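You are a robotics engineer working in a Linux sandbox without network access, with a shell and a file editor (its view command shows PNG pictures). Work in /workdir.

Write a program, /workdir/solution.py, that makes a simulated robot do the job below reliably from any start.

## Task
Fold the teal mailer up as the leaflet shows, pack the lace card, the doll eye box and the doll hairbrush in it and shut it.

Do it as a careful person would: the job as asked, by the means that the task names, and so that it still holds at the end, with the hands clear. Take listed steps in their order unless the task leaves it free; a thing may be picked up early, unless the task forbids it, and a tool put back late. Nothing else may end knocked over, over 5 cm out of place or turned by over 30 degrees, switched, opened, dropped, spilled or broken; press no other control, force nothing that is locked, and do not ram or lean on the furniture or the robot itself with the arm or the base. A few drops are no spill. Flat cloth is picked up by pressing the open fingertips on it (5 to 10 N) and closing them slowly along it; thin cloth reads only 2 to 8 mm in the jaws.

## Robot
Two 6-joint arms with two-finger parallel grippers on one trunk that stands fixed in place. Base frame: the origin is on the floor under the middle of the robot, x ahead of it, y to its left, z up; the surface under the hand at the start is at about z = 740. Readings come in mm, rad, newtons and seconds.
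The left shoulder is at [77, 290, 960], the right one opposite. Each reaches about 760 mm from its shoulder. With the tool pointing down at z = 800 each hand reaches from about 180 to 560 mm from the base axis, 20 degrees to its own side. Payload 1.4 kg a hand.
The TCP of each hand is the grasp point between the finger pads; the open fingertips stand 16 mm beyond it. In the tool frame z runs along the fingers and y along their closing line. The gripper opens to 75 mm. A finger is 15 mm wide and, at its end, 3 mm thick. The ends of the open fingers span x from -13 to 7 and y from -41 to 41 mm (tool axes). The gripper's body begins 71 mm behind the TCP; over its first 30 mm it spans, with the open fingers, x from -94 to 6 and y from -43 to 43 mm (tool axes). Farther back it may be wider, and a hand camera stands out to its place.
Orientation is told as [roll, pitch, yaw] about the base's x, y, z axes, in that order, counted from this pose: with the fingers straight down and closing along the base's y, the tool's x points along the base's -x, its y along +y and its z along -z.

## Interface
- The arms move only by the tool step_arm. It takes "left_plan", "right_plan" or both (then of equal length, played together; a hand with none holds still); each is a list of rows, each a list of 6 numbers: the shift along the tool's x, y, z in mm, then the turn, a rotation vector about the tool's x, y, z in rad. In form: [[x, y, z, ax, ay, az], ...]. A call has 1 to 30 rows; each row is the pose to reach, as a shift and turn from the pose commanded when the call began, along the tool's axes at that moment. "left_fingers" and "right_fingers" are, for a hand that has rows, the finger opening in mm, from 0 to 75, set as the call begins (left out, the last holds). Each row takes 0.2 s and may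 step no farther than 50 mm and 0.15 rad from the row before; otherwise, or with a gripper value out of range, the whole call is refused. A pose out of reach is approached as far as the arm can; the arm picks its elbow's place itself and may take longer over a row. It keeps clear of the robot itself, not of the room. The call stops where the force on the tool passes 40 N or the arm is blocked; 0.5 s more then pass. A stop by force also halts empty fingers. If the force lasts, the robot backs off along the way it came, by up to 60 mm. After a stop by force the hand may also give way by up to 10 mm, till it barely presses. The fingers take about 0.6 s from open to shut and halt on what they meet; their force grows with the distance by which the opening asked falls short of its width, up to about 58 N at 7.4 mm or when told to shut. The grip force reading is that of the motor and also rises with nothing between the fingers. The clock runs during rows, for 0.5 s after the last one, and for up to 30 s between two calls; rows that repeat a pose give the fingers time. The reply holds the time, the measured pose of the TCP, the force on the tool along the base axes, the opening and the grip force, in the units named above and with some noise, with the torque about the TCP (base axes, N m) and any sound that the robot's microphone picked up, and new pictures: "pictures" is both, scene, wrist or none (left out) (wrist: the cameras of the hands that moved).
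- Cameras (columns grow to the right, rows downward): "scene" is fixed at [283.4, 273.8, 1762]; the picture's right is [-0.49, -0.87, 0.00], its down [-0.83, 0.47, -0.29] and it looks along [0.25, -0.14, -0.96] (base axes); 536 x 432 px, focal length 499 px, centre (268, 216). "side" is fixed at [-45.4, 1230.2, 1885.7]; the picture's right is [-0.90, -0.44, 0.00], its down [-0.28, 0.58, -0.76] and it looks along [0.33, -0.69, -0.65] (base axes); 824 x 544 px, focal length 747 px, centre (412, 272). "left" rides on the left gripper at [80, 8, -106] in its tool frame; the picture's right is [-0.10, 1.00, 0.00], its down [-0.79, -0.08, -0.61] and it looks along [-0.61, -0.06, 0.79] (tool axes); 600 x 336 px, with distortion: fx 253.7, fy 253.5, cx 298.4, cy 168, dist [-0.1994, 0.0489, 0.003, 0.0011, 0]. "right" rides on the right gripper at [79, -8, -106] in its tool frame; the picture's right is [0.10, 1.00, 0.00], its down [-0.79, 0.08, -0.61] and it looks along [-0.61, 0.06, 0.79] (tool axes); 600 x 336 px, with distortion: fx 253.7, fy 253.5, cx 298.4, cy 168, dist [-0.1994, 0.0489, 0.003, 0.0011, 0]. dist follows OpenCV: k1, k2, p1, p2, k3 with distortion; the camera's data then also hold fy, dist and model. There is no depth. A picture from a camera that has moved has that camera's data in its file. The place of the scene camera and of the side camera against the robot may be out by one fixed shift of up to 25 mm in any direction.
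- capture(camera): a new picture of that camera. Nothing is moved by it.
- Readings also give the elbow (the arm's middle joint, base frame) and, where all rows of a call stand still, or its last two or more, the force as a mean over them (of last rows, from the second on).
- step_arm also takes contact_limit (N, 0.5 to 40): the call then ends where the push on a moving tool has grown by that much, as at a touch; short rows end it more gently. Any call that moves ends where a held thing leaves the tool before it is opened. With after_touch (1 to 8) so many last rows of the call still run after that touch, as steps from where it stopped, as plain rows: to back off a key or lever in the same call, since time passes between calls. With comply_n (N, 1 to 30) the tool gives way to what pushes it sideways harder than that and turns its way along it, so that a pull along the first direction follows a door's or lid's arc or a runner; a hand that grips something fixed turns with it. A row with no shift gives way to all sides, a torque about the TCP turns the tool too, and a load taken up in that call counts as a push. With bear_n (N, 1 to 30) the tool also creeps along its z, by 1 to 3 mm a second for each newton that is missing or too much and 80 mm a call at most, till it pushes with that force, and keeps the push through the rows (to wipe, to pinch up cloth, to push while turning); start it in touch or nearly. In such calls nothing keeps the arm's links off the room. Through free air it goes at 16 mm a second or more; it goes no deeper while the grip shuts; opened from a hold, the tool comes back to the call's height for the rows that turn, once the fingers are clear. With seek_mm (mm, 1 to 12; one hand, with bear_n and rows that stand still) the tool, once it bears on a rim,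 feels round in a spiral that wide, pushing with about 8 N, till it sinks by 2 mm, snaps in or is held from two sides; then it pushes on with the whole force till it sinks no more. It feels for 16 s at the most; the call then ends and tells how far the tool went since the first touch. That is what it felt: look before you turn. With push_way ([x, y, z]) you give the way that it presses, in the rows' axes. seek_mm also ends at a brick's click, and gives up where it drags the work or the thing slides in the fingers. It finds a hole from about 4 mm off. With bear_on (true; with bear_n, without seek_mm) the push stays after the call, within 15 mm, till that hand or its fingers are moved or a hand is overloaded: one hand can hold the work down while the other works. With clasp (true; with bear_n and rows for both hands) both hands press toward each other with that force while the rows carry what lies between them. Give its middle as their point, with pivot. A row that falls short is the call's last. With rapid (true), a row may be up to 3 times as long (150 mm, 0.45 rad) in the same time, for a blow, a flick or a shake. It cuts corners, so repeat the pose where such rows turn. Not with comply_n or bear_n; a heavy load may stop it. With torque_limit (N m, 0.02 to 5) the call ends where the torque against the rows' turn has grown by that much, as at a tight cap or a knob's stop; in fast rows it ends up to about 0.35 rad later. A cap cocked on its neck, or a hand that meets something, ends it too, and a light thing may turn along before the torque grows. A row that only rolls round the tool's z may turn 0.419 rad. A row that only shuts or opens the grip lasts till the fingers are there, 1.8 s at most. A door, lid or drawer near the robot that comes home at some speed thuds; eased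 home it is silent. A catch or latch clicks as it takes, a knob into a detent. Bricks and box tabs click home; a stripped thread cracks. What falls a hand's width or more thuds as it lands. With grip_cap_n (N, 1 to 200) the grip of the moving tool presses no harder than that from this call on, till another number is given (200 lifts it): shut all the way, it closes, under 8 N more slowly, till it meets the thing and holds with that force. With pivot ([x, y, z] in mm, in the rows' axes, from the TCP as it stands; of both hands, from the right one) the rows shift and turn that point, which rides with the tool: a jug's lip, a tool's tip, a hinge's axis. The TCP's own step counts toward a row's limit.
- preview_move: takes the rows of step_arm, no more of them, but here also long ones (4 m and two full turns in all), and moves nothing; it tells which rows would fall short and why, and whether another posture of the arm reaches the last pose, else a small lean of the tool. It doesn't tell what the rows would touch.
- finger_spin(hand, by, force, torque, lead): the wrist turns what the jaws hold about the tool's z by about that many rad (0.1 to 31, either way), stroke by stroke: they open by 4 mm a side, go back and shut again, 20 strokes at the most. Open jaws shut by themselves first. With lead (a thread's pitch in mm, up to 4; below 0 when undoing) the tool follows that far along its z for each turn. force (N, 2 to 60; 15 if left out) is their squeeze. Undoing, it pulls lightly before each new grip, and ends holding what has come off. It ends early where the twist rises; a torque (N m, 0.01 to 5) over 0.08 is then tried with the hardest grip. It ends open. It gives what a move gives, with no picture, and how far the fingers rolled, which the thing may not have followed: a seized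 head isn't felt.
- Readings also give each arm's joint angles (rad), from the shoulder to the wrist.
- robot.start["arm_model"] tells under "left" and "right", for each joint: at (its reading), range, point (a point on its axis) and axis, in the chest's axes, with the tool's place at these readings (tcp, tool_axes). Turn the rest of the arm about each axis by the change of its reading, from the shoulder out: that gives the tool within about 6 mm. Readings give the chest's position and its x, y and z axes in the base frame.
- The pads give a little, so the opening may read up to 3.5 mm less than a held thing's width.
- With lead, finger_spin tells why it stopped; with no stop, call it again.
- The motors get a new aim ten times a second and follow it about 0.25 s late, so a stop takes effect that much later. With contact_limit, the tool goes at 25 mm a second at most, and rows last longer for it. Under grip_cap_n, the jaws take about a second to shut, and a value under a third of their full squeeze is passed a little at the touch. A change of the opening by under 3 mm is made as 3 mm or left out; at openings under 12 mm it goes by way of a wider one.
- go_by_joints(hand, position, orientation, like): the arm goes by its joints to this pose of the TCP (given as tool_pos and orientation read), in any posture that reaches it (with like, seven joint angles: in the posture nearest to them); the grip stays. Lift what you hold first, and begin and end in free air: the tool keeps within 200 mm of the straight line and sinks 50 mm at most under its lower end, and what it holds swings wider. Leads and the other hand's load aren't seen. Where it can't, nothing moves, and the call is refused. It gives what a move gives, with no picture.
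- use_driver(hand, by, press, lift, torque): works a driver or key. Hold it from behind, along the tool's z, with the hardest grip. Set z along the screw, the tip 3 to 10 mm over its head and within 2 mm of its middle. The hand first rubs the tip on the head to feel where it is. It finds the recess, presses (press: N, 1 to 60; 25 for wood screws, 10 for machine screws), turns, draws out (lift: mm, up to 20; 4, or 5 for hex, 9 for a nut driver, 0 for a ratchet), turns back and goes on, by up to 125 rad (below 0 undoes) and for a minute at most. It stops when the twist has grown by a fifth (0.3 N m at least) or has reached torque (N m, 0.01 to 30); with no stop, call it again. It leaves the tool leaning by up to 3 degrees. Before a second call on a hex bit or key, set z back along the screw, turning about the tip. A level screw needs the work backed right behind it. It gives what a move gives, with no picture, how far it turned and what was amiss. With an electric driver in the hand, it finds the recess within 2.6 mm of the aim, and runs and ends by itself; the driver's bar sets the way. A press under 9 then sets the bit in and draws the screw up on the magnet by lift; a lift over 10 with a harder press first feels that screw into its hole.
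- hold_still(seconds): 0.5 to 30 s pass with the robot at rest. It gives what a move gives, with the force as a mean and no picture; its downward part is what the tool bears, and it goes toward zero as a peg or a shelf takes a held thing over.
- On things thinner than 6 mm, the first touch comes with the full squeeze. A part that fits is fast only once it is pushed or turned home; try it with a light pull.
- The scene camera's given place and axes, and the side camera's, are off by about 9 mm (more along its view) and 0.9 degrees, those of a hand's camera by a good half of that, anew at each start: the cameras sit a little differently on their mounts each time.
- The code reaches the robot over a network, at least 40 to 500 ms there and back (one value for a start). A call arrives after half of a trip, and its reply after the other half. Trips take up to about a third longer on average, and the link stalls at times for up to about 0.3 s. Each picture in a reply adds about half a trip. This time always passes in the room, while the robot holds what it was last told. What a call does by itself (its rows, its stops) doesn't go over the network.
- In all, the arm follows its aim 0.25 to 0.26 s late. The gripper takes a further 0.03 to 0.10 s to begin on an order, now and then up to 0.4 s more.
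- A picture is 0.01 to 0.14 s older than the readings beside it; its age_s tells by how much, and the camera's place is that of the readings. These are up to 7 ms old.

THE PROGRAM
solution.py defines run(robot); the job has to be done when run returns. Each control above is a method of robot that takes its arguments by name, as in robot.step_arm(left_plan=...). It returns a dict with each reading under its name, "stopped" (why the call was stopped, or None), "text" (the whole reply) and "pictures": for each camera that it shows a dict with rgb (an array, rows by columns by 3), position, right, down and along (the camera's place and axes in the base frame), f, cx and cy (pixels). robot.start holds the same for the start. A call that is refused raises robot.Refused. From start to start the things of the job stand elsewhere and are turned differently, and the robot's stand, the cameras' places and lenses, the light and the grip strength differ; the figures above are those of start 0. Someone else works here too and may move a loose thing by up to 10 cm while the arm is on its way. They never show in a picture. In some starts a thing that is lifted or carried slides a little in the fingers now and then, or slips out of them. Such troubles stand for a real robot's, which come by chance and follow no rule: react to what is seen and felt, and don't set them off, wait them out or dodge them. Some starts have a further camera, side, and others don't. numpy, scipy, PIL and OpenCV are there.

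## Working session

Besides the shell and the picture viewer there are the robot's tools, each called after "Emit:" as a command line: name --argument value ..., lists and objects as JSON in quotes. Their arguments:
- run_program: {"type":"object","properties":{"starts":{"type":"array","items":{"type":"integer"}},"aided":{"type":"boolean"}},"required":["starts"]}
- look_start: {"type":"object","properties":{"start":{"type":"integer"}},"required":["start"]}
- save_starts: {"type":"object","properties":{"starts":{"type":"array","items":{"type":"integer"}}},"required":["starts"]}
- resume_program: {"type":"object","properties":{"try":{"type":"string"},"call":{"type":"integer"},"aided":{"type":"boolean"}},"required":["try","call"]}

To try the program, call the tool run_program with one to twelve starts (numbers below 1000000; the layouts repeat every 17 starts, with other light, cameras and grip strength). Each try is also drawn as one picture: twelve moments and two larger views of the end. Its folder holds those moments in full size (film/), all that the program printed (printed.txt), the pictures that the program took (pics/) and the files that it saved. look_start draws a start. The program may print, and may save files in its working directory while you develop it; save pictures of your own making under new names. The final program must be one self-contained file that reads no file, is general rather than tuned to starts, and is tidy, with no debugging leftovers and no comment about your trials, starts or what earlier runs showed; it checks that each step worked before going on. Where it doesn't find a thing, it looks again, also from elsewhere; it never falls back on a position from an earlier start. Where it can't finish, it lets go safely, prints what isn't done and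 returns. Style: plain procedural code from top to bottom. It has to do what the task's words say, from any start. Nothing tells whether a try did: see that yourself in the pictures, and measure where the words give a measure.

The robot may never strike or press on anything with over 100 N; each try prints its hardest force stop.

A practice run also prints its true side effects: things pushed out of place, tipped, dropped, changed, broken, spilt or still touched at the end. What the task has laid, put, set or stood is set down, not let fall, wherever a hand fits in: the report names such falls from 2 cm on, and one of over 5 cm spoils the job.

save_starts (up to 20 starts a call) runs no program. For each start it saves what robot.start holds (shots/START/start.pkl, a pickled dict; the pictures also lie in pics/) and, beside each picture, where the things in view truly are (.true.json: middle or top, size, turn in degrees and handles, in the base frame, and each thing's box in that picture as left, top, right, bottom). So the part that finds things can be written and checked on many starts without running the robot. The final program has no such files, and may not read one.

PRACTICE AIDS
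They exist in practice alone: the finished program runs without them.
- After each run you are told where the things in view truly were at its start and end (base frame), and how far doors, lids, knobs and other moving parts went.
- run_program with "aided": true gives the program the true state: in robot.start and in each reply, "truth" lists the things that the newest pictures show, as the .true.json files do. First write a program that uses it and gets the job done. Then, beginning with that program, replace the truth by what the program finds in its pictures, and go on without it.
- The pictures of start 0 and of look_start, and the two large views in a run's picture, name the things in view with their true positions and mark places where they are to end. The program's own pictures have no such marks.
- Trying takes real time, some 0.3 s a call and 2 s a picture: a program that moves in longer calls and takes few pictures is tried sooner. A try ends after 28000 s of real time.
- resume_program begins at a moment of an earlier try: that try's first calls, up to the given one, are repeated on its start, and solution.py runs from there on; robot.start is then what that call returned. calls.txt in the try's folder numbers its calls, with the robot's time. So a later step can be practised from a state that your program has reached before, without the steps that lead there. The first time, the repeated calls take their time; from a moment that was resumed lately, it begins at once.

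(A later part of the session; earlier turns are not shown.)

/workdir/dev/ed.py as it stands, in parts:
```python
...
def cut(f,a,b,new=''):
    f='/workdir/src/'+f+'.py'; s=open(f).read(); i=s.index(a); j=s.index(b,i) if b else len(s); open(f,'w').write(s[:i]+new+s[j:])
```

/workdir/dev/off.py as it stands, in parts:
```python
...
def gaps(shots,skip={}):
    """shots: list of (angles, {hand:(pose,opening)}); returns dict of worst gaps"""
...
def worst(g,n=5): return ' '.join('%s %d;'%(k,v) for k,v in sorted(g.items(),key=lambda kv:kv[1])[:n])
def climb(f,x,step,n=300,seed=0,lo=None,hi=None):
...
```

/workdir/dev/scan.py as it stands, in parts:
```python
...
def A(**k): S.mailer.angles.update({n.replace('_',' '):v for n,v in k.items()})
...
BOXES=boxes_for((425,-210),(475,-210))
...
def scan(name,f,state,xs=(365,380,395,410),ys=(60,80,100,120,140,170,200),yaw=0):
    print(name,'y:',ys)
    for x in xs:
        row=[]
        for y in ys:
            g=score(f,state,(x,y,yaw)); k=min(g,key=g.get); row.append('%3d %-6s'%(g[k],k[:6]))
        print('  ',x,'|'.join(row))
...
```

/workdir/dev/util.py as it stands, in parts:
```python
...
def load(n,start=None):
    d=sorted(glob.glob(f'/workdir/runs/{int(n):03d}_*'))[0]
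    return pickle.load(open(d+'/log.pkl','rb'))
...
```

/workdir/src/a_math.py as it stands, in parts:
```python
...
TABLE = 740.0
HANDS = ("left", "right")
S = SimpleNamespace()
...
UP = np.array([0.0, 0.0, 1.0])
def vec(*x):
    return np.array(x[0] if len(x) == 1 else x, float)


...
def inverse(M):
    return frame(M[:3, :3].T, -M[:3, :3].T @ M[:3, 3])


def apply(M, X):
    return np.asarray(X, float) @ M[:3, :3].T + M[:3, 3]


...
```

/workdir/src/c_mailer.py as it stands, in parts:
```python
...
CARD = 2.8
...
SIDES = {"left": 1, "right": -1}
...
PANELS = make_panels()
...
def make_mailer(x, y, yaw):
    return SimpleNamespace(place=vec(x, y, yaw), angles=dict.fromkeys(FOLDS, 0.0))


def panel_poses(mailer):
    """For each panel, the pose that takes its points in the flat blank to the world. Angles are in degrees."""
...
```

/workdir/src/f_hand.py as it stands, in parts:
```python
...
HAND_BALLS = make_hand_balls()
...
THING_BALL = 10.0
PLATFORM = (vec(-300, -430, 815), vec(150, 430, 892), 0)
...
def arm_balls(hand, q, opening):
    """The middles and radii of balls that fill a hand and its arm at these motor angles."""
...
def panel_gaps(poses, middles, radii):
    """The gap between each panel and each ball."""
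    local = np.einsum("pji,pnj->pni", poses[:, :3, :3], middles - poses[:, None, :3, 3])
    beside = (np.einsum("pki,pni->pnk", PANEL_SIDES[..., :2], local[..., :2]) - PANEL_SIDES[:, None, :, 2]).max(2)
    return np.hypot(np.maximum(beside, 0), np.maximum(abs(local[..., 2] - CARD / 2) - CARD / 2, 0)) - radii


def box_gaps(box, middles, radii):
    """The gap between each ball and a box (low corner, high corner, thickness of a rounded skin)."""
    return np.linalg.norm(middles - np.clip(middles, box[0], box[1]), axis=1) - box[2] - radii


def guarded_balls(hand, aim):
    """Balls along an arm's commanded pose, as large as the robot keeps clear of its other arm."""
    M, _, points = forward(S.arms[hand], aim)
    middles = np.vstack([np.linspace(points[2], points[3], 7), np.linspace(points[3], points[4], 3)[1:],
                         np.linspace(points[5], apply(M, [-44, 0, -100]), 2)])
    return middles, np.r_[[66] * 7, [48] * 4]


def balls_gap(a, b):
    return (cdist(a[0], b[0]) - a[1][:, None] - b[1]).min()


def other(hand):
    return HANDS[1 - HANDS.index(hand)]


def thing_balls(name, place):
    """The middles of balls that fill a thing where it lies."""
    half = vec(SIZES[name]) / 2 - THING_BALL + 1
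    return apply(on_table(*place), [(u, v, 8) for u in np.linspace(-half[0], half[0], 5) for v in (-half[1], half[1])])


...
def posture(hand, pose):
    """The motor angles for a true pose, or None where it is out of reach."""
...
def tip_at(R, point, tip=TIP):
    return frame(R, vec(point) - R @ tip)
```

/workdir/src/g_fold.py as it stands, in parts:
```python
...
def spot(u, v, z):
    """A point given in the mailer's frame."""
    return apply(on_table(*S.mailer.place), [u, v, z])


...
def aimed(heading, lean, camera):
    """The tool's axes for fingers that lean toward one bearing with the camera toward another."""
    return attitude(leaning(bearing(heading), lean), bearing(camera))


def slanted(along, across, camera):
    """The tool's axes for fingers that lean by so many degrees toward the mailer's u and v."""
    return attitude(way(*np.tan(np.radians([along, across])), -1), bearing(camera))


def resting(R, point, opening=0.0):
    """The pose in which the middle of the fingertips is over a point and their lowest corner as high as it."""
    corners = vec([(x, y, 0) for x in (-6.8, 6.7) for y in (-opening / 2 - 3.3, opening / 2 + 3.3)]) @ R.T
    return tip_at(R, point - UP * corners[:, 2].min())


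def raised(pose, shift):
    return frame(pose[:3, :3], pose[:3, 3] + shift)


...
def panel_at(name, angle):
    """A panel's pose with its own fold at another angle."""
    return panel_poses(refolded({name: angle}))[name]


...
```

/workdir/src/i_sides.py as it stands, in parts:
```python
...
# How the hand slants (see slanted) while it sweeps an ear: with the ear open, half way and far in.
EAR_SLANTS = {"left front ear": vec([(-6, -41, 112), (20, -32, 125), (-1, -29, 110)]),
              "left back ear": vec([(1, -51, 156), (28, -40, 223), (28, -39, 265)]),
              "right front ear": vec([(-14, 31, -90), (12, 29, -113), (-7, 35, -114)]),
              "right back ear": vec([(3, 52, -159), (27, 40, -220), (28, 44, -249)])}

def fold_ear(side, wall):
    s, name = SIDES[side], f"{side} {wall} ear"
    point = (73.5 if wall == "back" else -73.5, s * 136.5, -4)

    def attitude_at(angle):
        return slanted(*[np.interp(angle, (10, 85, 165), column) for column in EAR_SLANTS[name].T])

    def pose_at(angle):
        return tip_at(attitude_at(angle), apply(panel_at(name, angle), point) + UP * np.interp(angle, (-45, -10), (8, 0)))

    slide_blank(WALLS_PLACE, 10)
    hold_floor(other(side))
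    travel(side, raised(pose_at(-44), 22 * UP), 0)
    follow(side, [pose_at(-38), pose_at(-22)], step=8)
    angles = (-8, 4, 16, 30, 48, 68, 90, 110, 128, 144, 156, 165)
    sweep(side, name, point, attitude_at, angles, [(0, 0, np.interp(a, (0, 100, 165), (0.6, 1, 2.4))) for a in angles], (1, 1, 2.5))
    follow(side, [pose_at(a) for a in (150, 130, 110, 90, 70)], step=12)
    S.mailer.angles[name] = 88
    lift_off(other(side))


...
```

```bash
cd /workdir && cat dev/harness.py dev/x.py mk.sh dev/off.py dev/ed.py dev/show.py; ls dev tmp | head -150
```

```text
# ---- development harness (not part of the final program)
import pickle, os, time, json, copy, traceback
np.set_printoptions(precision=1, suppress=True, linewidth=200)
LOG=[]; NCALL=[0]; TRUTH={}; VIEWS=[]; DEBUG=set(); STOP=[None]
I=lambda x:' '.join(f'{v:.0f}' for v in x)
def tname(k): return k.replace(' wall top',' top').replace(' wall','').replace('lid wing','wing').replace('tuck flap','tuck')
short=lambda k:''.join(w[0].upper() for w in k.split()[:-1])+k.split()[-1]
_call=call
def call(name,**a):
    r=_call(name,**a); NCALL[0]+=1
    for t in r.get('truth',[]): TRUTH[tname(t['name'].replace('teal mailer ',''))]=dict(t,n=NCALL[0])
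    if r.get('stopped') and 'left the tool' not in r['stopped']: print('STOPPED',NCALL[0],r['stopped'])
    for l in r['text'].split('\n'):
        if 'out of reach' in l: print('  REACH',NCALL[0],l[:6],l[55:160])
        if any(w in l.lower() for w in('sound','click','thud','heard')): print('  SOUND',NCALL[0],l)
    LOG.append(dict(n=NCALL[0],name=name,r={k:v for k,v in r.items() if k!='pictures'},true={h:true_pose(h) for h in HANDS},q={h:S.arms[h].q.copy() for h in HANDS},aim={h:S.arms[h].aim.copy() for h in HANDS},goal={h:getattr(S.arms[h],'goal',None) for h in HANDS}))
    return r
_take=take_view
def take_view(name):
    v=_take(name); v.n=NCALL[0]; v.truth={k:t for k,t in TRUTH.items() if t['n']==NCALL[0]}
    w=copy.copy(v); del w.teal,w.bright,w.tint,w.free; w.mailer=copy.deepcopy(S.mailer); w.hands={h:true_pose(h) for h in HANDS}; w.qs={h:S.arms[h].q.copy() for h in HANDS}; w.openings={h:S.reply[h+'_grip_width'] for h in HANDS}; VIEWS.append(w); return v
def checkpoint():
    call('hold_still',seconds=0.5)
    pickle.dump({k:v for k,v in vars(S).items() if k!='robot'},open(f'ck_{NCALL[0]}.pkl','wb')); return NCALL[0]
def restore(robot):
    import glob
    for f in sorted(glob.glob('/workdir/runs/*/ck_[0-9]*.pkl'),reverse=True):
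        if os.path.basename(f)!='ck_%d.pkl'%RESUME[1] or not os.path.basename(os.path.dirname(f)).startswith('%03d_'%RESUME[0]): continue
        vars(S).update(pickle.load(open(f,'rb'))); S.robot=robot; NCALL[0]=RESUME[1]
        if abs(robot.start['time_s']-S.reply['time_s'])>.3: print('TIME MISMATCH',robot.start['time_s'],S.reply['time_s'])
        return
    raise SystemExit('no checkpoint')
def dump(): pickle.dump(dict(log=LOG,views=VIEWS,S={k:v for k,v in vars(S).items() if k!='robot'}),open('log.pkl','wb'))
def note(label,cams=('scene',),only=None):
    n0=NCALL[0]; [take_view(c) for c in cams]
    m=TRUTH.get('teal mailer',{}); A={k:t['now'] for k,t in TRUTH.items() if 'now' in t and t['n']>n0 and k in FOLDS}
    print(f"  {label} [{NCALL[0]}] {I(m.get('centre',[]))} y{m.get('yaw',0)+90:.0f} t{m.get('tilt')}",' '.join(f"{short(k)}={a:.0f}" for k,a in sorted(A.items()) if abs(a)>1.5 and (not only or any(o in k for o in only))))
def here(h): return apply(inverse(on_table(*S.mailer.place)),fingertip(h))
def rep(h,s,c=('side',),only=None): note(f'{s} push {I(S.arms[h].push)}|tip {I(here(h))}|lag {I(apply(S.arms[h].goal,TIP)-fingertip(h))}|w{S.reply[h+"_grip_width"]:.0f}',c,only)
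SHARE=[]; _read=read_mailer
def read_mailer(*a,**k): r=_read(*a,**k); SHARE.append(r); return r
_look=look; LAST={}
def look(changed=(),hands=HANDS):
    n0=NCALL[0]; SHARE.clear(); who=traceback.extract_stack(limit=2)[0].name
    try: views=_look(changed,hands)
    finally:
        m=TRUTH.get('teal mailer'); A=S.mailer.angles; p=S.mailer.place
        T={k:t['now'] for k,t in TRUTH.items() if 'now' in t and t['n']>n0 and k in FOLDS}
        off=f" off {I(p[:2]-m['centre'][:2]+vec(3.5,-4))} {np.degrees(p[2])-90-m['yaw']:.0f}"+(f" TILT{m['tilt']}" if m.get('tilt') else '') if m and m['n']>n0 else ''
        show=[k for k in FOLDS if k in changed or abs(A[k]-T.get(k,A[k]))>5 or abs(A[k]-LAST.get(k,0))>6]; LAST.update(A)
        print(f"{who[:9]} t{S.reply['time_s']:.0f} ({I(p[:2])} {np.degrees(p[2]):.0f}){off} s"+','.join('%.0f'%(100*s) for s in SHARE),' '.join(f"{short(k)}={A[k]:.0f}"+(f"/{T[k]:.0f}" if k in T else '') for k in show),end=' ')
    print('ck',checkpoint() if len(hands)==2 else '-')
    if STOP[0] and STOP[0](): raise SystemExit
    return views
_sure=make_sure
def make_sure(hand):
    view=take_view(hand); f,e=rim_counts([view],[view.camera],S.mailer,PANELS,6)
    if f.sum()<.75*e.sum(): print('  sure',NCALL[0],f.sum(),e.sum())
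    if f.sum()<0.45*e.sum()-10: raise Trouble("the mailer is not where it was")
_locate=locate_thing; FITS=[]
def locate_thing(view,name,middle,reach):
    f,p=_locate(view,name,middle,reach); t=TRUTH.get(name); FITS.append(f"{name[-4:]}:{view.name[0]}{100*f:.0f}"+(f"({I(p[:2]-t['centre'][:2])} {wrap(np.degrees(p[2])-t['yaw'],360 if 'brush' in name else 180):.0f})" if t else '')); return f,p
def flush(label):
    print(' ',label,*FITS); FITS.clear()
_find=find_things
def find_things(*a,**k):
    try: _find(*a,**k)
    finally: flush('find')
_pick=pick_up
def pick_up(name,grasp):
    try: _pick(name,grasp)
    finally: flush(f"pick[{NCALL[0]}] c{grasp.cost:.1f} p{grasp.pitch} t{grasp.turn} w{S.reply['right_grip_width']:.0f}")
_back=back_off
def back_off(trouble):
    print('  at',NCALL[0],[f.name for f in traceback.extract_tb(trouble.__traceback__)][1:],end=' '); _back(trouble)
_ready=get_ready
def get_ready():
    _ready(); print('ready',len(S.sightings),'station',I(S.station),'ck',checkpoint())
_run=run; RESUME=None
def run(robot):
    t=time.time()
    try:
        if RESUME: restore(robot); main()
        else: _run(robot)
    except SystemExit: pass
    except Trouble as e: print('TROUBLE',e)
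    finally: dump(); print('real',round(time.time()-t),'cpu',round(time.process_time()),'sim',S.reply['time_s'])
def main(): do_job()
_guide=guide; WATCH=dict(every=0,cams=('scene',),only=None,n=0)
def guide(hand,poses,axes,pushes,most,step=8,fingers=None):
    if not WATCH['every']: return _guide(hand,poses,axes,pushes,most,step,fingers)
    c=len(poses)
    for pose,R,push in zip(poses,np.broadcast_to(axes,(c,3,3)),np.broadcast_to(pushes,(c,3))):
        _guide(hand,[pose],R,push,most,step,fingers); WATCH['n']+=1
        if (WATCH['n']-1)%WATCH['every']==0: rep(hand,hand[0],WATCH['cams'],WATCH['only'])
RESUME=(63,433)
def main():
    WATCH.update(every=1,cams=('scene','side'),only=('front','back')); fold_ear('right','front')
#!/bin/bash
cd /workdir; cat src/*.py dev/harness.py "$@" > solution.py; python3 -m py_compile solution.py
# offline access to the program's code
import sys; sys.path.insert(0,'/workdir/dev')
from util import load,wr,grid,proj,rect
import pickle,glob,copy,time
for _f in sorted(glob.glob('/workdir/src/*.py')): exec(compile(open(_f).read(),_f,'exec'))
np.set_printoptions(precision=1, suppress=True, linewidth=200)
def nominal():
    d=pickle.load(open('/workdir/shots/0/start.pkl','rb'))
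    S.stand=np.zeros(6); S.arms={h:make_arm(d,h) for h in HANDS}; S.obstacles=[]; S.reply=d; S.things={}
    for h in HANDS: S.arms[h].q=posture(h,PARKED[h]); S.arms[h].goal=PARKED[h]
def check(hand,pose,opening,angles=None,label='',skip=(),mate=None):
    """prints reach margin and clearances of a pose"""
    if angles: S.mailer.angles.update(angles)
    arm=S.arms[hand]; q=posture(hand,pose)
    if q is None: print(label,'UNREACHABLE',pose[:3,3],pose[:3,2]*10); return None
    arm.q=q; arm.opening=opening; m,r=arm_balls(hand,q,opening); n=len(HAND_BALLS); body=np.r_[~FINGERTIP,np.ones(len(r)-n,bool)]
    g=panel_gaps(vec(list(panel_poses(S.mailer).values())),m[body],r[body]).min(1); names=list(PANELS)
    o=[i for i in np.argsort(g) if names[i] not in skip][:2]
    mm,mr=arm_balls(other(hand),S.arms[other(hand)].q,S.arms[other(hand)].opening)
    mg=np.minimum(q-arm.limits[:,0],arm.limits[:,1]-q)
    print(label,'q',np.degrees(q).round().astype(int),'lim %d'%np.degrees(mg.min()),'table %d'%(m[body,2]-r[body]-TABLE).min(),'plat %d'%box_gaps(PLATFORM,m[:-3],r[:-3]).min(),'mate %d'%(cdist(m,mm)-r[:,None]-mr).min(),' '.join('%s %d'%(names[i],g[i]) for i in o),'ymin %d'%(m[:n+3,1]-r[:n+3]).min() if hand=='right' else '')
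    return q
def held(name,angles,point,pointing,side):
    m=SimpleNamespace(place=S.mailer.place,angles={**S.mailer.angles,**angles})
    return panel_poses(m)[name]@frame(attitude(vec(pointing),vec(side)),point)
def stats(hand,pose,opening):
    arm=S.arms[hand]; q=posture(hand,pose)
    if q is None: return None
    m,r=arm_balls(hand,q,opening); n=len(HAND_BALLS); body=np.r_[HAND_BALLS[:,2]<-35,np.ones(len(r)-n,bool)]
    return np.degrees(np.minimum(q-arm.limits[:,0],arm.limits[:,1]-q).min()),(m[body,2]-r[body]-TABLE).min(),box_gaps(PLATFORM,m[:-3],r[:-3]).min()
def search(LB,spots,idx,n=3,hand='right',heads=range(30,121,15),leans=(25,38,50,57)):
  for u,v in spots:
    res=[]
    for hd in heads:
     for lean in leans:
      for c in range(0,360,30):
        pose=resting(aimed(hd,lean,c),spot(u,v,CARD)); st=stats(hand,pose,0)
        if st is None or st[0]<15 or st[1]<12 or st[2]<35: continue
        m,r=arm_balls(hand,posture(hand,pose),0); keep=np.r_[~FINGERTIP,np.ones(len(r)-len(FINGERTIP),bool)]
        g=min(panel_gaps(P,m[keep],r[keep])[idx].min() for P,_ in LB); g2=min((cdist(m,lm)-r[:,None]-lr).min() for _,(lm,lr) in LB)
        res.append((int(min(g,g2-5)),u,v,hd,lean,c,np.round(st),int(g),int(g2)))
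    res.sort(key=lambda r:-r[0]); [print(r) for r in res[:n]]
def shot(hand,pose,op=0): return (vec(list(panel_poses(S.mailer).values())),arm_balls(hand,posture(hand,pose),op))
def gaps(shots,skip={}):
    """shots: list of (angles, {hand:(pose,opening)}); returns dict of worst gaps"""
    out={}
    def put(k,v): out[k]=min(out.get(k,999),v)
    names=list(PANELS)
    for ang,hands in shots:
        P=vec(list(panel_poses(SimpleNamespace(place=S.mailer.place,angles={**S.mailer.angles,**ang})).values())); B={}
        G={}
        for h,(pose,op,*push) in hands.items():
            arm=S.arms[h]; key=(h,pose.tobytes(),op)
            if key not in CACHE:
                q=posture(h,pose); CACHE[key]=None if q is None else (q,arm_balls(h,q,op))
                if q is not None: arm.q=q
            if CACHE[key] is None: put(h+' reach',-99); continue
            q,(m,r)=CACHE[key]; B[h]=(m,r); n=len(HAND_BALLS); aim=q
            if push:
                M,ax,pt=forward(arm,q); aim=q+np.cross(ax,apply(M,TIP)-pt)@push[0]/1000/STIFFNESS
                ma,ra=arm_balls(h,aim,op); put(h+' plat aim',box_gaps(PLATFORM,ma[:-3],ra[:-3]).min()-20); put(h+' lim aim',np.degrees(np.minimum(aim-arm.limits[:,0],arm.limits[:,1]-aim).min())+5)
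            G[h]=guarded_balls(h,aim)
            put(h+' lim',np.degrees(np.minimum(q-arm.limits[:,0],arm.limits[:,1]-q).min()))
            body=np.r_[HAND_BALLS[:,2]<-35,np.ones(len(r)-n,bool)]
            put(h+' table',(m[body,2]-r[body]-TABLE).min()); put(h+' plat',box_gaps(PLATFORM,m[:-3],r[:-3]).min()-20)
            for k,b in OBST.items(): put(h+' '+k,box_gaps(b,m,r).min()-8)
            g=panel_gaps(P,m,r)
            for i,nm in enumerate(names): put(h+':'+nm,(g[i][body].min()+5 if nm in skip.get(h,()) else g[i].min()))
        if len(B)==2: put('guard',balls_gap(G['left'],G['right'])+5); put('mate',(cdist(B['left'][0],B['right'][0])-B['left'][1][:,None]-B['right'][1]).min())
    return out
CACHE={}; OBST={}
def worst(g,n=5): return ' '.join('%s %d;'%(k,v) for k,v in sorted(g.items(),key=lambda kv:kv[1])[:n])
def climb(f,x,step,n=300,seed=0,lo=None,hi=None):
    rnd=np.random.default_rng(seed); x=vec(x); step=vec(step)
    def sc(x):
        v=vec(list(f(x).values())); return -4*np.log(np.exp(-np.clip(v,-99,200)/4).sum())
    b=sc(x)
    for i in range(n):
        y=x+step*rnd.normal(size=len(x))*(rnd.random(len(x))<.4)*(1-.7*i/n)
        if lo is not None: y=np.clip(y,lo,hi)
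        s=sc(y)
        if s>b: x,b=y,s
    CACHE.clear(); return x,b

def dev_view(v):
    v=copy.copy(v); return develop(v,[arm_balls(h,v.qs[h],v.openings[h]) for h in HANDS])
def tname(k): return k.replace(' wall top',' top').replace(' wall','').replace('lid wing','wing').replace('tuck flap','tuck')
def overlay(v,cam=None,mailer=None,s=2,reach=1.5):
    cam=v.camera if cam is None else cam; mailer=mailer or S.mailer
    im=(255*(v.picture['rgb']/255)**.8*(.7+.3*v.free[...,None])).astype(np.uint8); im=cv2.resize(im,None,fx=s,fy=s,interpolation=cv2.INTER_CUBIC)
    for nm,P in panel_poses(mailer).items():
        o=PANELS[nm].outline; Q=np.vstack([np.linspace(a,b,8) for a,b in zip(o,np.roll(o,-1,0))]); Q=apply(P,np.c_[Q,np.full(len(Q),CARD/2)])
        if (unit(Q-cam[:3,3])@cam[:3,2]).min()>.4: cv2.polylines(im,[np.round((project(v.picture,cam,Q)+.5)*s-.5).astype(np.int32)],True,(255,0,255),1)
    r=find_rims(v,cam,mailer,reach)
    for p,t in zip(r.seen,r.trust): cv2.circle(im,np.round((p+.5)*s-.5).astype(int).tolist(),1,(255,255,0) if t==1 else (255,0,0),-1)
    return im[::-1,::-1] if v.name in HANDS else im
def shot_truth(s):
    import json
    T={}
    for f in glob.glob(f'/workdir/shots/{s}/pics/*.true.json'):
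        dd=json.load(open(f)); dd=dd if isinstance(dd,list) else dd.get('things',dd)
        for t in dd: T[t['name']]=t
    return T
STATIONS=[(525,-258),(425,-208),(475,-208),(475,-208),(475,-408),(475,-358),(425,-258),(475,-258),(475,-258),(525,-308),(475,-208),(525,-308),(525,-408),(425,-208),(425,-208),(425,-308),(425,-358)]
def layout(s):
    nominal(); T=shot_truth(s); S.station=vec(STATIONS[s]); m=T['teal mailer']
    S.obstacles=[(vec(lo)+(*S.station,TABLE),vec(hi)+(*S.station,TABLE),r) for lo,hi,r in FURNITURE]
    S.mailer=make_mailer(m['centre'][0]-3.5,m['centre'][1]+4,np.radians(m['yaw']+90))
    S.things={k:vec(*T[k]['centre'][:2],np.radians(T[k]['yaw'])) for k in LOOKS}
    for h in HANDS: S.arms[h].aim=S.arms[h].q
BOXED=dict(front=88,back=88,**{f'{s} {n}':90 for s in SIDES for n in ('outer','top','inner','front ear','back ear')},**{'left wing':27})
def sub(f,a,b):
    f='/workdir/src/'+f+'.py'; s=open(f).read(); assert s.count(a)==1,(f,a,s.count(a)); open(f,'w').write(s.replace(a,b))
def cut(f,a,b,new=''):
    f='/workdir/src/'+f+'.py'; s=open(f).read(); i=s.index(a); j=s.index(b,i) if b else len(s); open(f,'w').write(s[:i]+new+s[j:])
import sys; sys.path.insert(0,'/workdir/dev')
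from util import *
if __name__=='__main__':
    # show.py run cols scale crop(x0,y0,x1,y1|-) n | lo-hi[:cam] ...
    V=load(sys.argv[1])['views']; cols=int(sys.argv[2]); sc=float(sys.argv[3]); crop=sys.argv[4]; ims=[]
    for a in sys.argv[5:]:
        r=a.split(':'); lo,hi=map(int,(r[0].split('-')*2)[:2])
        for v in V:
            if lo<=v.n<=hi and (len(r)<2 or v.name in r[1]):
                im=v.picture['rgb']
                if v.name in('left','right'): im=im[::-1,::-1]
                if crop!='-': x0,y0,x1,y1=map(int,crop.split(',')); im=im[y0:y1,x0:x1]
                im=cv2.resize(im,None,fx=sc,fy=sc,interpolation=cv2.INTER_CUBIC if sc>1 else cv2.INTER_AREA); im=(255*(im/255)**.8).astype(np.uint8)
                cv2.putText(im,f'{v.n} {v.name}',(3,14),0,.5,(255,255,0),1); ims.append(im)
    wr('a',grid(ims,cols))
dev:
bot.py
cr.py
dry.py
e1.py
e10.py
e11.py
e12.py
e13.py
e14.py
e15.py
e16.py
e17.py
e18.py
e19.py
e2.py
e3.py
e4.py
e5.py
e6.py
e7.py
e8.py
e9.py
ed.py
fit0.py
fit1.py
fit2.py
harness.py
kin.py
lg.py
off.py
scan.py
show.py
util.py
x.py

tmp:
a.png
b.png
c.png
d1.py
d10.py
d11.py
d12.py
d13.py
d14.py
d15.py
d2.py
d20.py
d21.py
d22.py
d23.py
d24.py
d25.py
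d26.py
d3.py
d4.py
d5.py
d6.py
d7.py
d8.py
d9.py
ears.py
ears2.py
fit0.pkl
h1.py
h2.py
lay.py
lay2.py
mosaic.npy
o0
o1
o1.txt
o2.txt
t.py
t1.py
t2.py
t3.py
t4.py
t5.py
t6.py
t7.py
t8.py
truth.py
```

View /workdir/tmp/a.png

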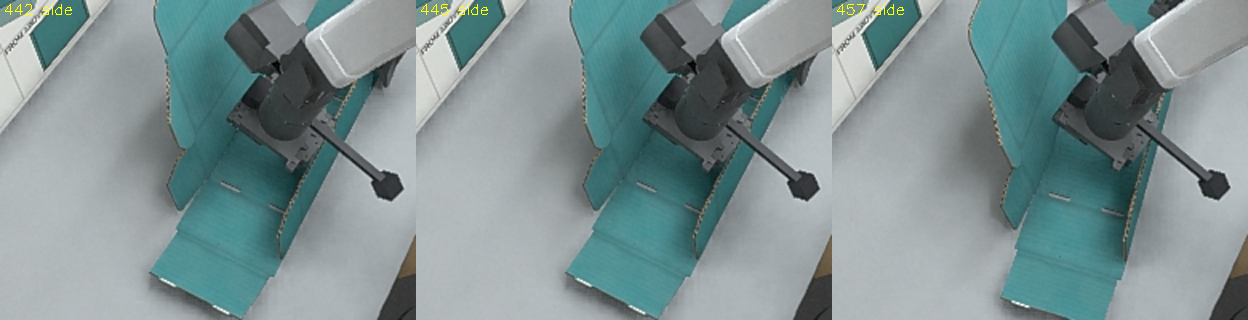

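```bash
cd /workdir && cat runs/064_start14/printed.txt; cat tmp/ears2.py; cat dev/scan.py dev/dry.py; cat dev/util.py dev/lg.py
```

```text
  r push 1 -0 0|tip -78 -132 12|lag 3 -4 -1|w0 [442] 386 121 741 y1 t0 back=72 front=100 LBear=-6 RBear=-6 RFear=6
  r push 1 -0 0|tip -76 -134 12|lag 9 -2 0|w0 [445] 386 121 741 y1 t0 back=72 front=100 LBear=-6 RBear=-6 RFear=10
  r push 2 -0 0|tip -62 -135 15|lag 4 -1 -0|w0 [448] 390 123 741 y4 t0 back=71 front=100 LBear=-6 RBear=-6 RFear=11
  r push 2 0 0|tip -55 -134 16|lag 6 1 0|w0 [451] 391 125 741 y6 t0 back=71 front=100 LBear=-6 RBear=-6 RFear=12
  r push 2 1 0|tip -40 -129 19|lag 2 3 1|w0 [454] 396 128 741 y9 t0 back=71 front=98 LBear=-6 RBear=-6 RFear=13
  r push 2 2 -0|tip -31 -122 21|lag 2 6 1|w0 [457] 399 131 741 y12 t0 back=71 front=98 LBear=-6 RBear=-6 RFear=14
  r push 1 3 -1|tip -31 -105 23|lag 8 5 0|w0 [460] 401 134 741 y14 t0 back=71 front=97 LBear=-6 RBear=-6 RFear=7
  r push -0 4 -1|tip -37 -98 24|lag 13 13 -1|w0 [463] 402 136 741 y15 t0 back=71 front=97 LBear=-6 RBear=-6 RFear=3
  r push -1 4 -1|tip -40 -94 25|lag 11 21 -4|w0 [466] 402 139 741 y16 t0 back=71 front=98 LBear=-6 RBear=-6 RFear=3
  r push -3 3 -2|tip -45 -92 26|lag 9 28 -6|w0 [469] 402 139 741 y16 t0 back=71 front=98 LBear=-6 RBear=-6 RFear=3
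  r push -4 3 -2|tip -78 -59 14|lag 35 1 4|w0 [472] 402 140 741 y16 t0 back=71 front=96 LBear=-6 RFear=2
  r push -1 1 -1|tip -73 -54 14|lag 25 -1 3|w0 [475] 402 140 741 y16 t0 back=71 front=98 LBear=-6 RFear=2
real 36 cpu 1 sim 753.4
exec(open('/workdir/dev/scan.py').read())
OBST.update(BOXES)
side=sys.argv[1]; s=SIDES[side]; hold=other(side); wall='back'
PL=[(374,100,0),(390,120,0),(385,102,3),(380,118,-3)]
def holder(): return resting(aimed(-40,17,171),spot(-19,27,CARD)) if hold=='left' else resting(aimed(45,20,194),spot(-8,-29,CARD))
name=f'{side} {wall} ear'; point=(73.5,s*136.5,-4)
st=dict(F if side=='right' else E1,front=77,back=77); st[f'{side}_front_ear']=88
def f(x,AS):
    out={}
    for pl in PL:
        S.mailer=make_mailer(pl[0],pl[1],np.radians(pl[2])); A(**st); shots=[]
        for a in AS:
            R=slanted(*(x*(1,s,s)))
            pose=tip_at(R,apply(panel_at(name,a),point)+UP*(np.interp(a,(-45,-10),(8,0))+22*(a<-41)))
            shots.append(({name:max(a,0)},{side:(pose,0,panel_at(name,a)[:3,2]*3),hold:(holder(),0,-12*UP)}))
        g=gaps(shots,{side:(name,f'{side} outer',f'{side} top',f'{side} inner','floor',wall),hold:('floor',)})
        for k,v in g.items():
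            if not k.startswith(hold): out[k]=min(out.get(k,999),v)
    return out
for AS,X0 in (((-42,-22,10),[(0,-50,178),(5,-55,150),(10,-50,210)]),((60,85,110),[(10,-44,214),(25,-45,210)]),((140,165),[(35,-42,248)])):
  for x0 in X0:
    x,b=climb(lambda x:f(x,AS),x0,[8,8,15],n=70); print(side,AS,x.round(),worst(f(x,AS),6),flush=True)
exec(open('/workdir/dev/dry.py').read())
def A(**k): S.mailer.angles.update({n.replace('_',' '):v for n,v in k.items()})
NB={'board':((-174,-38,0),(174,33,27),0),'head':((-80,-142,87),(-80,-142,87),73),'stand':((-205,-190,0),(-20,-95,70),0),'leaf':((178,-360,0),(330,70,130),0),'leaf2':((212,-360,0),(330,70,280),0),'leaf1':((272,232,0),(400,663,280),0)}
def boxes_for(*os): return {k+str(i or ''):(vec(lo)+(*o,740),vec(hi)+(*o,740),r) for i,o in enumerate(os) for k,(lo,hi,r) in NB.items()}
BOXES=boxes_for((425,-210),(475,-210))
C=dict(right_inner=20,left_inner=24,front=17,left_wing=27); W=dict(C,back=80); F=dict(W,front=80); E1=dict(F,right_front_ear=88,right_back_ear=88); E2=dict(E1,left_front_ear=88,left_back_ear=88)
L1=dict(E2,front=87,back=87,left_outer=90,left_top=90,left_inner=90); L2=dict(L1,right_outer=90,right_top=90,right_inner=90); LW=dict(L2,left_wing=90); RW=dict(LW,right_wing=90)
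def score(f,state,pl,boxes=BOXES):
    for h in HANDS: S.arms[h].q=S.arms[h].aim=Q0[h]; S.arms[h].next=None
    S.mailer=make_mailer(pl[0],pl[1],np.radians(pl[2])); A(**state); REC.clear()
    for h in HANDS: travel(h,PARKED[h],75)
    try: stand_by(*HANDS); REC.clear(); f()
    except Trouble as e: REC.clear(); return {'reach'+('l' if 'left' in str(e) else 'r'):-99}
    return {k:v-(8 if k in boxes else 0) for k,v in judge(boxes)[''].items()}
def scan(name,f,state,xs=(365,380,395,410),ys=(60,80,100,120,140,170,200),yaw=0):
    print(name,'y:',ys)
    for x in xs:
        row=[]
        for y in ys:
            g=score(f,state,(x,y,yaw)); k=min(g,key=g.get); row.append('%3d %-6s'%(g[k],k[:6]))
        print('  ',x,'|'.join(row))
nominal(); Q0={h:S.arms[h].q.copy() for h in HANDS}
def ears(s): hold_floor(other(s)); fold_ear(s,'front'); fold_ear(s,'back'); lift_off(other(s))
def left(): hold_floor('right'); raise_side('left'); lift_off('right'); pull_walls_up('right'); latch_side('left'); release_ears('right')
def right(): hold_floor('left'); raise_side('right'); latch_side('right'); lift_off('left',90)
def lw(): hold_side('right'); fold_wing('left'); stand_by('left'); leave_side('right')
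def rw(): hold_side('left'); fold_wing('right')
def tuck(): hold_side('left'); bend_tuck()
def shut(): hold_side('left'); pinch_tuck(); leave_side('left'); stand_by('left'); shut_lid()
# dry run: arms follow perfectly; records gaps per stage
exec(open('/workdir/dev/off.py').read())
REC=[]; STAGE=['']; TRUTH={'lid':{'now':90}}
def rep(*a,**k): pass
def sync(*a,**k): pass
def note(*a,**k): pass
_aims=aims_along
def aims_along(hand,path,pushes):
    A=_aims(hand,path,pushes); arm=S.arms[hand]; q=arm.q
    for p,a in zip(path,A):
        q=motor_angles(hand,p,q)[0]; REC.append((STAGE[0],hand,q,a,arm.opening,S.arms[other(hand)].aim.copy()))
    arm.next=q; return A
def send(aims,fingers=None,**o):
    for h,a in aims.items():
        arm=S.arms[h]
        if fingers and fingers.get(h) is not None: arm.opening=fingers[h]
        arm.q=arm.next if getattr(arm,'next',None) is not None else a[-1]; arm.next=None; arm.aim=a[-1]; arm.way=np.zeros(6)
        S.reply[h+'_grip_width']=max(arm.opening,9)
    S.reply['stopped']=None
    return S.reply
def settle(*a,**k): pass
def travel(hand,pose,fingers=None):
    arm=S.arms[hand]; q=posture(hand,pose)
    if q is None: raise Trouble(f'{hand} cannot reach {pose[:3,3].round()}')
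    arm.q=arm.aim=q; arm.goal=pose; arm.push=np.zeros(3); arm.extra=np.zeros(3); arm.way=np.zeros(6)
    if fingers is not None: arm.opening=fingers
    REC.append((STAGE[0],hand,q,q,arm.opening,S.arms[other(hand)].aim.copy())); return S.reply
def judge(boxes={}):
    out={}
    for st,h,q,a,op,mate in REC:
        o=out.setdefault(st,{}); put=lambda k,v:o.__setitem__(k,min(o.get(k,999),v)); arm=S.arms[h]
        m,r=arm_balls(h,a,op); put('plat',box_gaps(PLATFORM,m[:-3],r[:-3]).min()-20)
        put('lim'+h[0],np.degrees(np.minimum(q-arm.limits[:,0],arm.limits[:,1]-q).min()))
        put('guard',balls_gap(guarded_balls(h,a),guarded_balls(other(h),mate))+5)
        m,r=arm_balls(h,q,op)
        for k,b in boxes.items(): put(k,box_gaps(b,m,r).min())
    REC.clear(); return out
import sys; sys.path.insert(0,'/workdir/dev')
from kin import *
import glob
def load(n,start=None):
    d=sorted(glob.glob(f'/workdir/runs/{int(n):03d}_*'))[0]
    return pickle.load(open(d+'/log.pkl','rb'))
def proj(p,C,X):
    Y=(np.asarray(X,float)-C[:3,3])@C[:3,:3]; z=np.maximum(Y[...,2],1e-3); x=Y[...,0]/z; y=Y[...,1]/z
    if 'dist' in p:
        k1,k2,p1,p2,k3=p['dist']; r=x*x+y*y; f=1+r*(k1+r*(k2+r*k3))
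        x,y=x*f+2*p1*x*y+p2*(r+2*x*x),y*f+p1*(r+2*y*y)+2*p2*x*y
    return np.stack([p['f']*x+p['cx'],p.get('fy',p['f'])*y+p['cy']],-1)
def rect(p,C,B,ur=(-160,350),vr=(-270,270),s=2,z=0):
    u,v=np.meshgrid(np.arange(ur[1],ur[0],-1/s),np.arange(vr[1],vr[0],-1/s),indexing='ij')
    X=np.stack([u,v,u*0+z],-1)@B[:3,:3].T+B[:3,3]
    m=proj(p,C,X).astype(np.float32)
    return cv2.remap(p['rgb'],m[...,0],m[...,1],cv2.INTER_CUBIC)
def wr(n,im): cv2.imwrite('/workdir/tmp/'+n+'.png',np.ascontiguousarray(im[...,::-1]))
def grid(ims,c):
    h=max(i.shape[0] for i in ims); w=max(i.shape[1] for i in ims)
    ims=[np.pad(i,((0,h-i.shape[0]),(0,w-i.shape[1]),(0,0))) for i in ims]
    while len(ims)%c: ims.append(ims[0]*0)
    return np.vstack([np.hstack(ims[i:i+c]) for i in range(0,len(ims),c)])
def crops(run,ns,cols=2,side=(280,200,560,400),scene=(220,100,500,300),size=(560,400),g=.7):
    ims=[]
    for v in load(run)['views']:
        if v.n in ns:
            im=v.picture['rgb']
            if v.name in('left','right'): im=im[::-1,::-1][:,65:535]
            else: x0,y0,x1,y1=side if v.name=='side' else scene; im=im[y0:y1,x0:x1]
            im=cv2.resize(im,size,interpolation=cv2.INTER_CUBIC); im=(255*(im/255)**g).astype(np.uint8); cv2.putText(im,f'{v.n} {v.name}',(3,14),0,.5,(255,255,0),1); ims.append(im)
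    wr('a',grid(ims,cols))
# lg.py run hand lo hi : tip (mailer frame at end), goal error, force
exec(open('/workdir/dev/off.py').read())
L=load(sys.argv[1]); h=sys.argv[2]; lo,hi=int(sys.argv[3]),int(sys.argv[4])
for e in L['log']:
    if lo<=e['n']<=hi and e['name']!='capture':
        t=apply(e['true'][h],TIP); g=apply(e['goal'][h],TIP); r=e['r']
        print(e['n'],'%.0fs'%r['time_s'],'tip',t-[0,0,740],'err',t-g,'rot %.1f'%np.degrees(np.linalg.norm(rotvec_of(e['true'][h][:3,:3].T@e['goal'][h][:3,:3]))),'F',r[h+'_contact_force'],'w',r[h+'_grip_width'],'aim-q',((e['aim'][h]-e['q'][h])*1000).round().astype(int),r['stopped'] or '')
        if len(sys.argv)>5: print(r['text'][:int(sys.argv[5])])
```

```bash
cd /workdir && cat > tmp/ears3.py <<'E'
exec(open('/workdir/dev/scan.py').read())
OBST.update(BOXES)
side=sys.argv[1]; s=SIDES[side]; hold=other(side)
PL=[(381,107,0),(397,125,0),(394,109,3),(384,123,-3)]
def holder(): return resting(aimed(-40,17,171),spot(-19,27,CARD)) if hold=='left' else resting(aimed(45,20,194),spot(-8,-29,CARD))
def f(x,AS,wall):
    name=f'{side} {wall} ear'; point=(73.5 if wall=='back' else -73.5,s*136.5,-4)
    st=dict(F if side=='right' else E1,front=78,back=76)
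    if wall=='back': st[f'{side}_front_ear']=88
    out={}
    for pl in PL:
        S.mailer=make_mailer(pl[0],pl[1],np.radians(pl[2])); A(**st); shots=[]
        for a in AS:
            R=slanted(*(x*(1,s,s)))
            pose=tip_at(R,apply(panel_at(name,a),point)+UP*(np.interp(a,(-45,-10),(8,0))+22*(a<-41)))
            shots.append(({name:max(a,0)},{side:(pose,0,panel_at(name,a)[:3,2]*3),hold:(holder(),0,-12*UP)}))
            if a>=0:
                # how far the finger's upper parts stay behind the ear's plane, compared with the tip
                m=apply(inverse(panel_at(name,a))@pose,HAND_BALLS[:,:3]); r=HAND_BALLS[:,3]; tip=HAND_BALLS[:,2]>10
                front=m[:,2]+r; near=(abs(m[:,0])<135)&(abs(m[:,1])<152+r)&(HAND_BALLS[:,2]<-10)
                out['lean']=min(out.get('lean',99),3*(front[tip].max()-front[near].max(initial=-30))+3)
        g=gaps(shots,{side:(name,f'{side} outer',f'{side} top',f'{side} inner','floor',wall),hold:('floor',)})
        for k,v in g.items():
            if not k.startswith(hold): out[k]=min(out.get(k,999),v)
    return out
OLD={"front": [(25,-44,88),(32,-46,135),(-12,-36,97)], "back": [(-14,-52,178),(10,-44,214),(35,-42,248)]}
for wall in OLD:
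  for AS,x0 in zip(((-42,-22,10),(60,85,110),(140,165)),OLD[wall]):
    print(side,wall,AS,'old',x0,worst(f(vec(x0),AS,wall),5),flush=True)
    x,b=climb(lambda x:f(x,AS,wall),x0,[8,8,15],n=60); print('    new',x.round(),worst(f(x,AS,wall),5),flush=True)
E
(python3 tmp/ears3.py left > tmp/o1.txt 2>&1 & python3 tmp/ears3.py right > tmp/o2.txt 2>&1; wait); cat tmp/o1.txt tmp/o2.txt
```

```text
left front (-42, -22, 10) old (25, -44, 88) left lim 0; left lim aim 5; lean 10; left plat 14; left:left front ear 16;
    new [ 24. -39.  92.] left lim 7; lean 8; left lim aim 13; left:left front ear 15; left plat 21;
left front (60, 85, 110) old (32, -46, 135) left table 16; lean 22; left:left front ear 22; left:front 23; left lim 25;
    new [ 26. -48. 157.] left:left front ear 28; left:left wing 32; left:left inner 33; left:front 34; left lim 35;
left front (140, 165) old (-12, -36, 97) left:left wing -27; left:lid 10; left:tuck 14; left:left front ear 19; left:front 21;
    new [ -2. -29.  99.] left:left front ear 10; left:left wing 13; lean 14; left:front 14; mate 20;
left back (-42, -22, 10) old (-14, -52, 178) left reach -99; left lim 3; left lim aim 4; left:left back ear 22; left:left inner 25;
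    new [-31. -52. 168.] left reach -99; lean 45;
left back (60, 85, 110) old (10, -44, 214) left:left wing 2; left:left inner 21; left:left front ear 22; left:left back ear 27; left:lid 37;
    new [ 27. -39. 228.] left:left front ear 15; left:left wing 19; left:left inner 20; left:left back ear 25; left:front 32;
left back (140, 165) old (35, -42, 248) left:left front ear 6; left:left wing 10; left:left inner 20; left table 25; left:left back ear 27;
    new [ 35. -46. 247.] left:left front ear 8; left:left wing 9; left:left inner 14; left table 18; left:left top 22;
right front (-42, -22, 10) old (25, -44, 88) right board -8; right board1 -8; lean 10; right plat 10; right plat aim 13;
    new [ 26. -31.  89.] lean 8; right plat 11; right:right front ear 14; right plat aim 16; right board 19;
right front (60, 85, 110) old (32, -46, 135) right table 16; right board 16; lean 22; right:right front ear 22; right:front 23;
    new [ 20. -49. 163.] right:right front ear 30; right:right inner 33; right plat 35; right:right back ear 38; right:front 40;
right front (140, 165) old (-12, -36, 97) right:right front ear 19; right:front 21; mate 22; lean 34; right:right inner 39;
    new [-18. -40.  95.] right:right front ear 23; right:front 25; mate 27; right:right inner 30; right:right wing 30;
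right back (-42, -22, 10) old (-14, -52, 178) right leaf -24; right leaf2 3; right leaf1 21; right:right back ear 22; right:right wing 23;
    new [  8. -53. 157.] right:right back ear 17; right:right wing 18; right:right inner 19; right leaf 22; right board 26;
right back (60, 85, 110) old (10, -44, 214) right:right wing 5; right:right front ear 22; right:right inner 25; right:right back ear 27; right board 29;
    new [ 21. -38. 229.] right:right front ear 18; right:right wing 23; right:right back ear 23; right:right inner 25; right board 28;
right back (140, 165) old (35, -42, 248) right:right front ear 6; right lim 15; right lim aim 19; right:right wing 19; right:right inner 22;
    new [ 29. -42. 249.] right:right front ear 11; right:right wing 13; right lim 14; lean 19; right lim aim 19;
```

```bash
cd /workdir && python3 - <<'E'
import sys; sys.path.insert(0,'dev')
from ed import *
cut('i_sides','EAR_SLANTS = {','\n\ndef fold_ear','''EAR_SLANTS = {"left front ear": vec([(24, -39, 92), (27, -44, 135), (-2, -29, 99)]),
              "left back ear": vec([(1, -51, 156), (27, -39, 226), (30, -41, 258)]),
              "right front ear": vec([(26, 32, -89), (26, 46, -140), (-12, 37, -96)]),
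              "right back ear": vec([(5, 53, -157), (23, 39, -226), (29, 43, -249)])}
''')
E
cat > dev/x.py <<'E'
RESUME=(63,433)
STOP[0]=lambda: len(S.packed)>0
E
./mk.sh dev/x.py
```

```text
(no output)
```

Emit:
resume_program --try "063_start14" --call 433 --aided true

```text
start 14: the program ran to its end; ended at 832 s after 52 calls; force stops 0; side effects: none; picture: runs/065_start14/film.png
truly, at the start (base frame, mm): teal mailer middle [334.0, 241.0, 741.0], turned -64.0 degrees; lace card middle [502.0, -90.0, 748.0], turned -128.0 degrees; teal mailer inside top [338.0, 243.0, 743.0], turned -64.0 degrees; doll eye box middle [297.0, -42.0, 748.0], turned 153.0 degrees; doll hairbrush middle [609.0, 21.0, 748.0], turned -164.0 degrees; pinned hair strip middle [285.0, -496.0, 756.0], turned 0.0 degrees; pinned hair strip middle [341.0, -496.0, 756.0], turned 0.0 degrees; teal mailer front wall middle [247.0, 198.0, 741.0], turned to 0.0 degrees (shut 90.0, open 0.0); pinned hair strip middle [397.0, -496.0, 756.0], turned 0.0 degrees; teal mailer back wall middle [422.0, 285.0, 741.0], turned to -0.0 degrees (shut 90.0, open 0.0); teal mailer right outer wall middle [394.0, 120.0, 741.0], turned to -0.0 degrees (shut 90.0, open 0.0); teal mailer right front ear middle [302.0, 89.0, 741.0], turned to -0.0 degrees (shut 90.0, open 0.0); teal mailer left outer wall middle [275.0, 363.0, 741.0], turned to 0.0 degrees (shut 90.0, open 0.0); teal mailer left front ear middle [193.0, 309.0, 741.0], turned to -0.0 degrees (shut 90.0, open 0.0); pinned hair strip middle [453.0, -496.0, 756.0], turned 0.0 degrees; teal mailer right back ear middle [475.0, 174.0, 741.0], turned to 0.0 degrees (shut 90.0, open 0.0)
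truly, at the end (base frame, mm): teal mailer middle [386.0, 122.0, 741.0], turned -89.0 degrees; lace card middle [529.0, -103.0, 748.0], turned -91.0 degrees; teal mailer inside top [390.0, 122.0, 743.0], turned -89.0 degrees; doll eye box middle [250.0, -98.0, 748.0], turned 64.0 degrees; doll hairbrush middle [624.0, -70.0, 748.0], turned -157.0 degrees; teal mailer left lid wing middle [476.0, 235.0, 872.0], turned to 26.0 degrees (shut 90.0, open 0.0); teal mailer right lid wing middle [491.0, 9.0, 868.0], turned to 0.0 degrees (shut 90.0, open 0.0); teal mailer right front ear middle [316.0, -2.0, 775.0], turned to -3.2 degrees (shut 90.0, open 0.0); teal mailer left front ear middle [312.0, 243.0, 775.0], turned to -0.8 degrees (shut 90.0, open 0.0); teal mailer tuck flap middle [518.0, 124.0, 956.0], turned to 0.1 degrees (shut 90.0, open 0.0); teal mailer right inner wall middle [389.0, -91.0, 753.0], turned to 18.0 degrees (shut 90.0, open 0.0); teal mailer left inner wall middle [382.0, 333.0, 755.0], turned to 21.3 degrees (shut 90.0, open 0.0); teal mailer right back ear middle [463.0, 0.0, 774.0], turned to -5.9 degrees (shut 90.0, open 0.0); teal mailer left back ear middle [459.0, 245.0, 774.0], turned to -5.9 degrees (shut 90.0, open 0.0); teal mailer right wall top middle [389.0, -53.0, 742.0], turned to 0.4 degrees (shut 90.0, open 0.0); teal mailer lid middle [489.0, 123.0, 868.0], turned to 0.2 degrees (shut 90.0, open 0.0)
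truly, parts that move: teal mailer front wall turns from 90 (shut) to 0 (open) degrees: 0 at the start, 0 to 75.2 on the way, 75.2 at the end; teal mailer back wall turns from 90 (shut) to 0 (open) degrees: -0 at the start, -0 to 71.5 on the way, 71.5 at the end; teal mailer right outer wall turns from 90 (shut) to 0 (open) degrees: -0 at the start, -0 to -0 on the way, 0 at the end; teal mailer right front ear turns from 90 (shut) to 0 (open) degrees: -0 at the start, -3.3 to -0 on the way, -3.2 at the end; teal mailer left outer wall turns from 90 (shut) to 0 (open) degrees: 0 at the start, 0 to 0 on the way, 0 at the end; teal mailer left front ear turns from 90 (shut) to 0 (open) degrees: -0 at the start, -0.8 to -0 on the way, -0.8 at the end; teal mailer right back ear turns from 90 (shut) to 0 (open) degrees: 0 at the start, -5.9 to 0 on the way, -5.9 at the end; teal mailer left lid wing turns from 90 (shut) to 0 (open) degrees: 26 at the start, 26 to 26 on the way, 26 at the end
  at 437 ['fold_ear', 'travel'] Trying again: the right hand finds no free way to [282. -13. 787.]
fold t746 (384 117 0) off 1 -8 -1 s97 front=77 back=71 Lwing=27/26 Linner=21/21 RFear=-3/-3 Rinner=20/18 ck 446
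  at 450 ['fold_ear', 'travel'] Trying again: the right hand finds no free way to [282. -13. 787.]
fold t774 (383 117 0) off 1 -8 -1 s98 RFear=-3/-3 ck 459
  at 463 ['fold_ear', 'travel'] Trying again: the right hand finds no free way to [282. -13. 787.]
fold t802 (384 117 0) off 1 -9 -1 s97 RFear=-3/-3 ck 472
  at 476 ['fold_ear', 'travel'] Trying again: the right hand finds no free way to [282. -13. 787.]
fold t830 (384 117 0) off 1 -9 -1 s98 RFear=-3/-3 ck 485
TROUBLE the mailer's right front ear would not fold
real 79 cpu 35 sim 832.1
```

```bash
cd /workdir && cat >> dev/off.py <<'E'
def from_run(run,ck=None):
    d=sorted(glob.glob(f'/workdir/runs/{int(run):03d}_*'))[0]
    vars(S).update(pickle.load(open(d+f'/ck_{ck}.pkl','rb')) if ck else pickle.load(open(d+'/log.pkl','rb'))['S'])
def at_call(run,n):
    e=[e for e in load(run)['log'] if e['n']==n][0]
    for h in HANDS: a=S.arms[h]; a.q=e['q'][h]; a.aim=e['aim'][h]; a.opening=e['r'][h+'_grip_width']
def why(hand,q,opening=0):
    m,r=arm_balls(hand,q,opening); mate=S.arms[other(hand)]; g=panel_gaps(vec(list(panel_poses(S.mailer).values())),m,r).min(1)
    d={'table':(m[:,2]-TABLE-r).min(),**dict(zip(PANELS,g)),**{n:(cdist(thing_balls(n,p),m)-r).min()-THING_BALL for n,p in S.things.items()},'mate':balls_gap((m,r),arm_balls(other(hand),mate.q,mate.opening))-10,
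       'guard':balls_gap(guarded_balls(hand,q),guarded_balls(other(hand),mate.aim))+10,'plat':box_gaps(PLATFORM,m[:-3],r[:-3]).min()-15,**{f'obst{i}':box_gaps(b,m,r).min() for i,b in enumerate(S.obstacles)}}
    return worst(d,5)
E
cat > tmp/t.py <<'E'
exec(open('/workdir/dev/off.py').read())
from_run(65,446); at_call(65,450)
name='right front ear'; s=-1; point=(-73.5,-136.5,-4)
att=lambda a: slanted(*[np.interp(a,(10,85,165),c) for c in EAR_SLANTS[name].T])
pose_at=lambda a: tip_at(att(a),apply(panel_at(name,a),point)+UP*np.interp(a,(-45,-10),(8,0)))
print(S.things,S.station)
for p in (raised(pose_at(-44),22*UP),raised(pose_at(-44),60*UP),raised(pose_at(-44),120*UP),pose_at(-38),pose_at(-22),pose_at(10)):
    q=posture('right',p); print(np.degrees(q),why('right',q))
print(np.degrees(S.arms['right'].q),why('right',S.arms['right'].q))
E
python3 tmp/t.py
```

```text
{'doll eye box': array([ 244.9, -101.1,    1.1]), 'doll hairbrush': array([618.7, -77.3,   3.5]), 'lace card': array([ 525.6, -108.9,    1.5])} [ 421. -211.]
[ 58.3  19.2 142.4 -21.1  90.8 -42.3] right front ear 19; plat 21; table 31; front 31; right outer 43;
[ 58.2  10.8 140.  -10.5  90.8 -42.4] right front ear 13; front 26; plat 26; table 69; right outer 75;
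[ 58.    1.  133.5   5.8  90.7 -42.5] plat 55; front 60; right front ear 64; mate 120; guard 125;
[ 57.5  24.6 143.4 -27.5  90.3 -42.9] table 8; plat 18; right front ear 21; right outer 28; front 30;
[ 55.1  24.9 143.6 -28.2  88.9 -44.8] table 7; right front ear 12; right outer 19; plat 26; front 28;
[ 51.   25.4 141.4 -26.4  86.3 -48.1] right front ear -5; right outer 7; table 9; front 23; right top 25;
[ 43.2  25.1  71.2  78.7  77.6 -67.6] mate 110; guard 124; front 160; right wing 166; right front ear 167;
```

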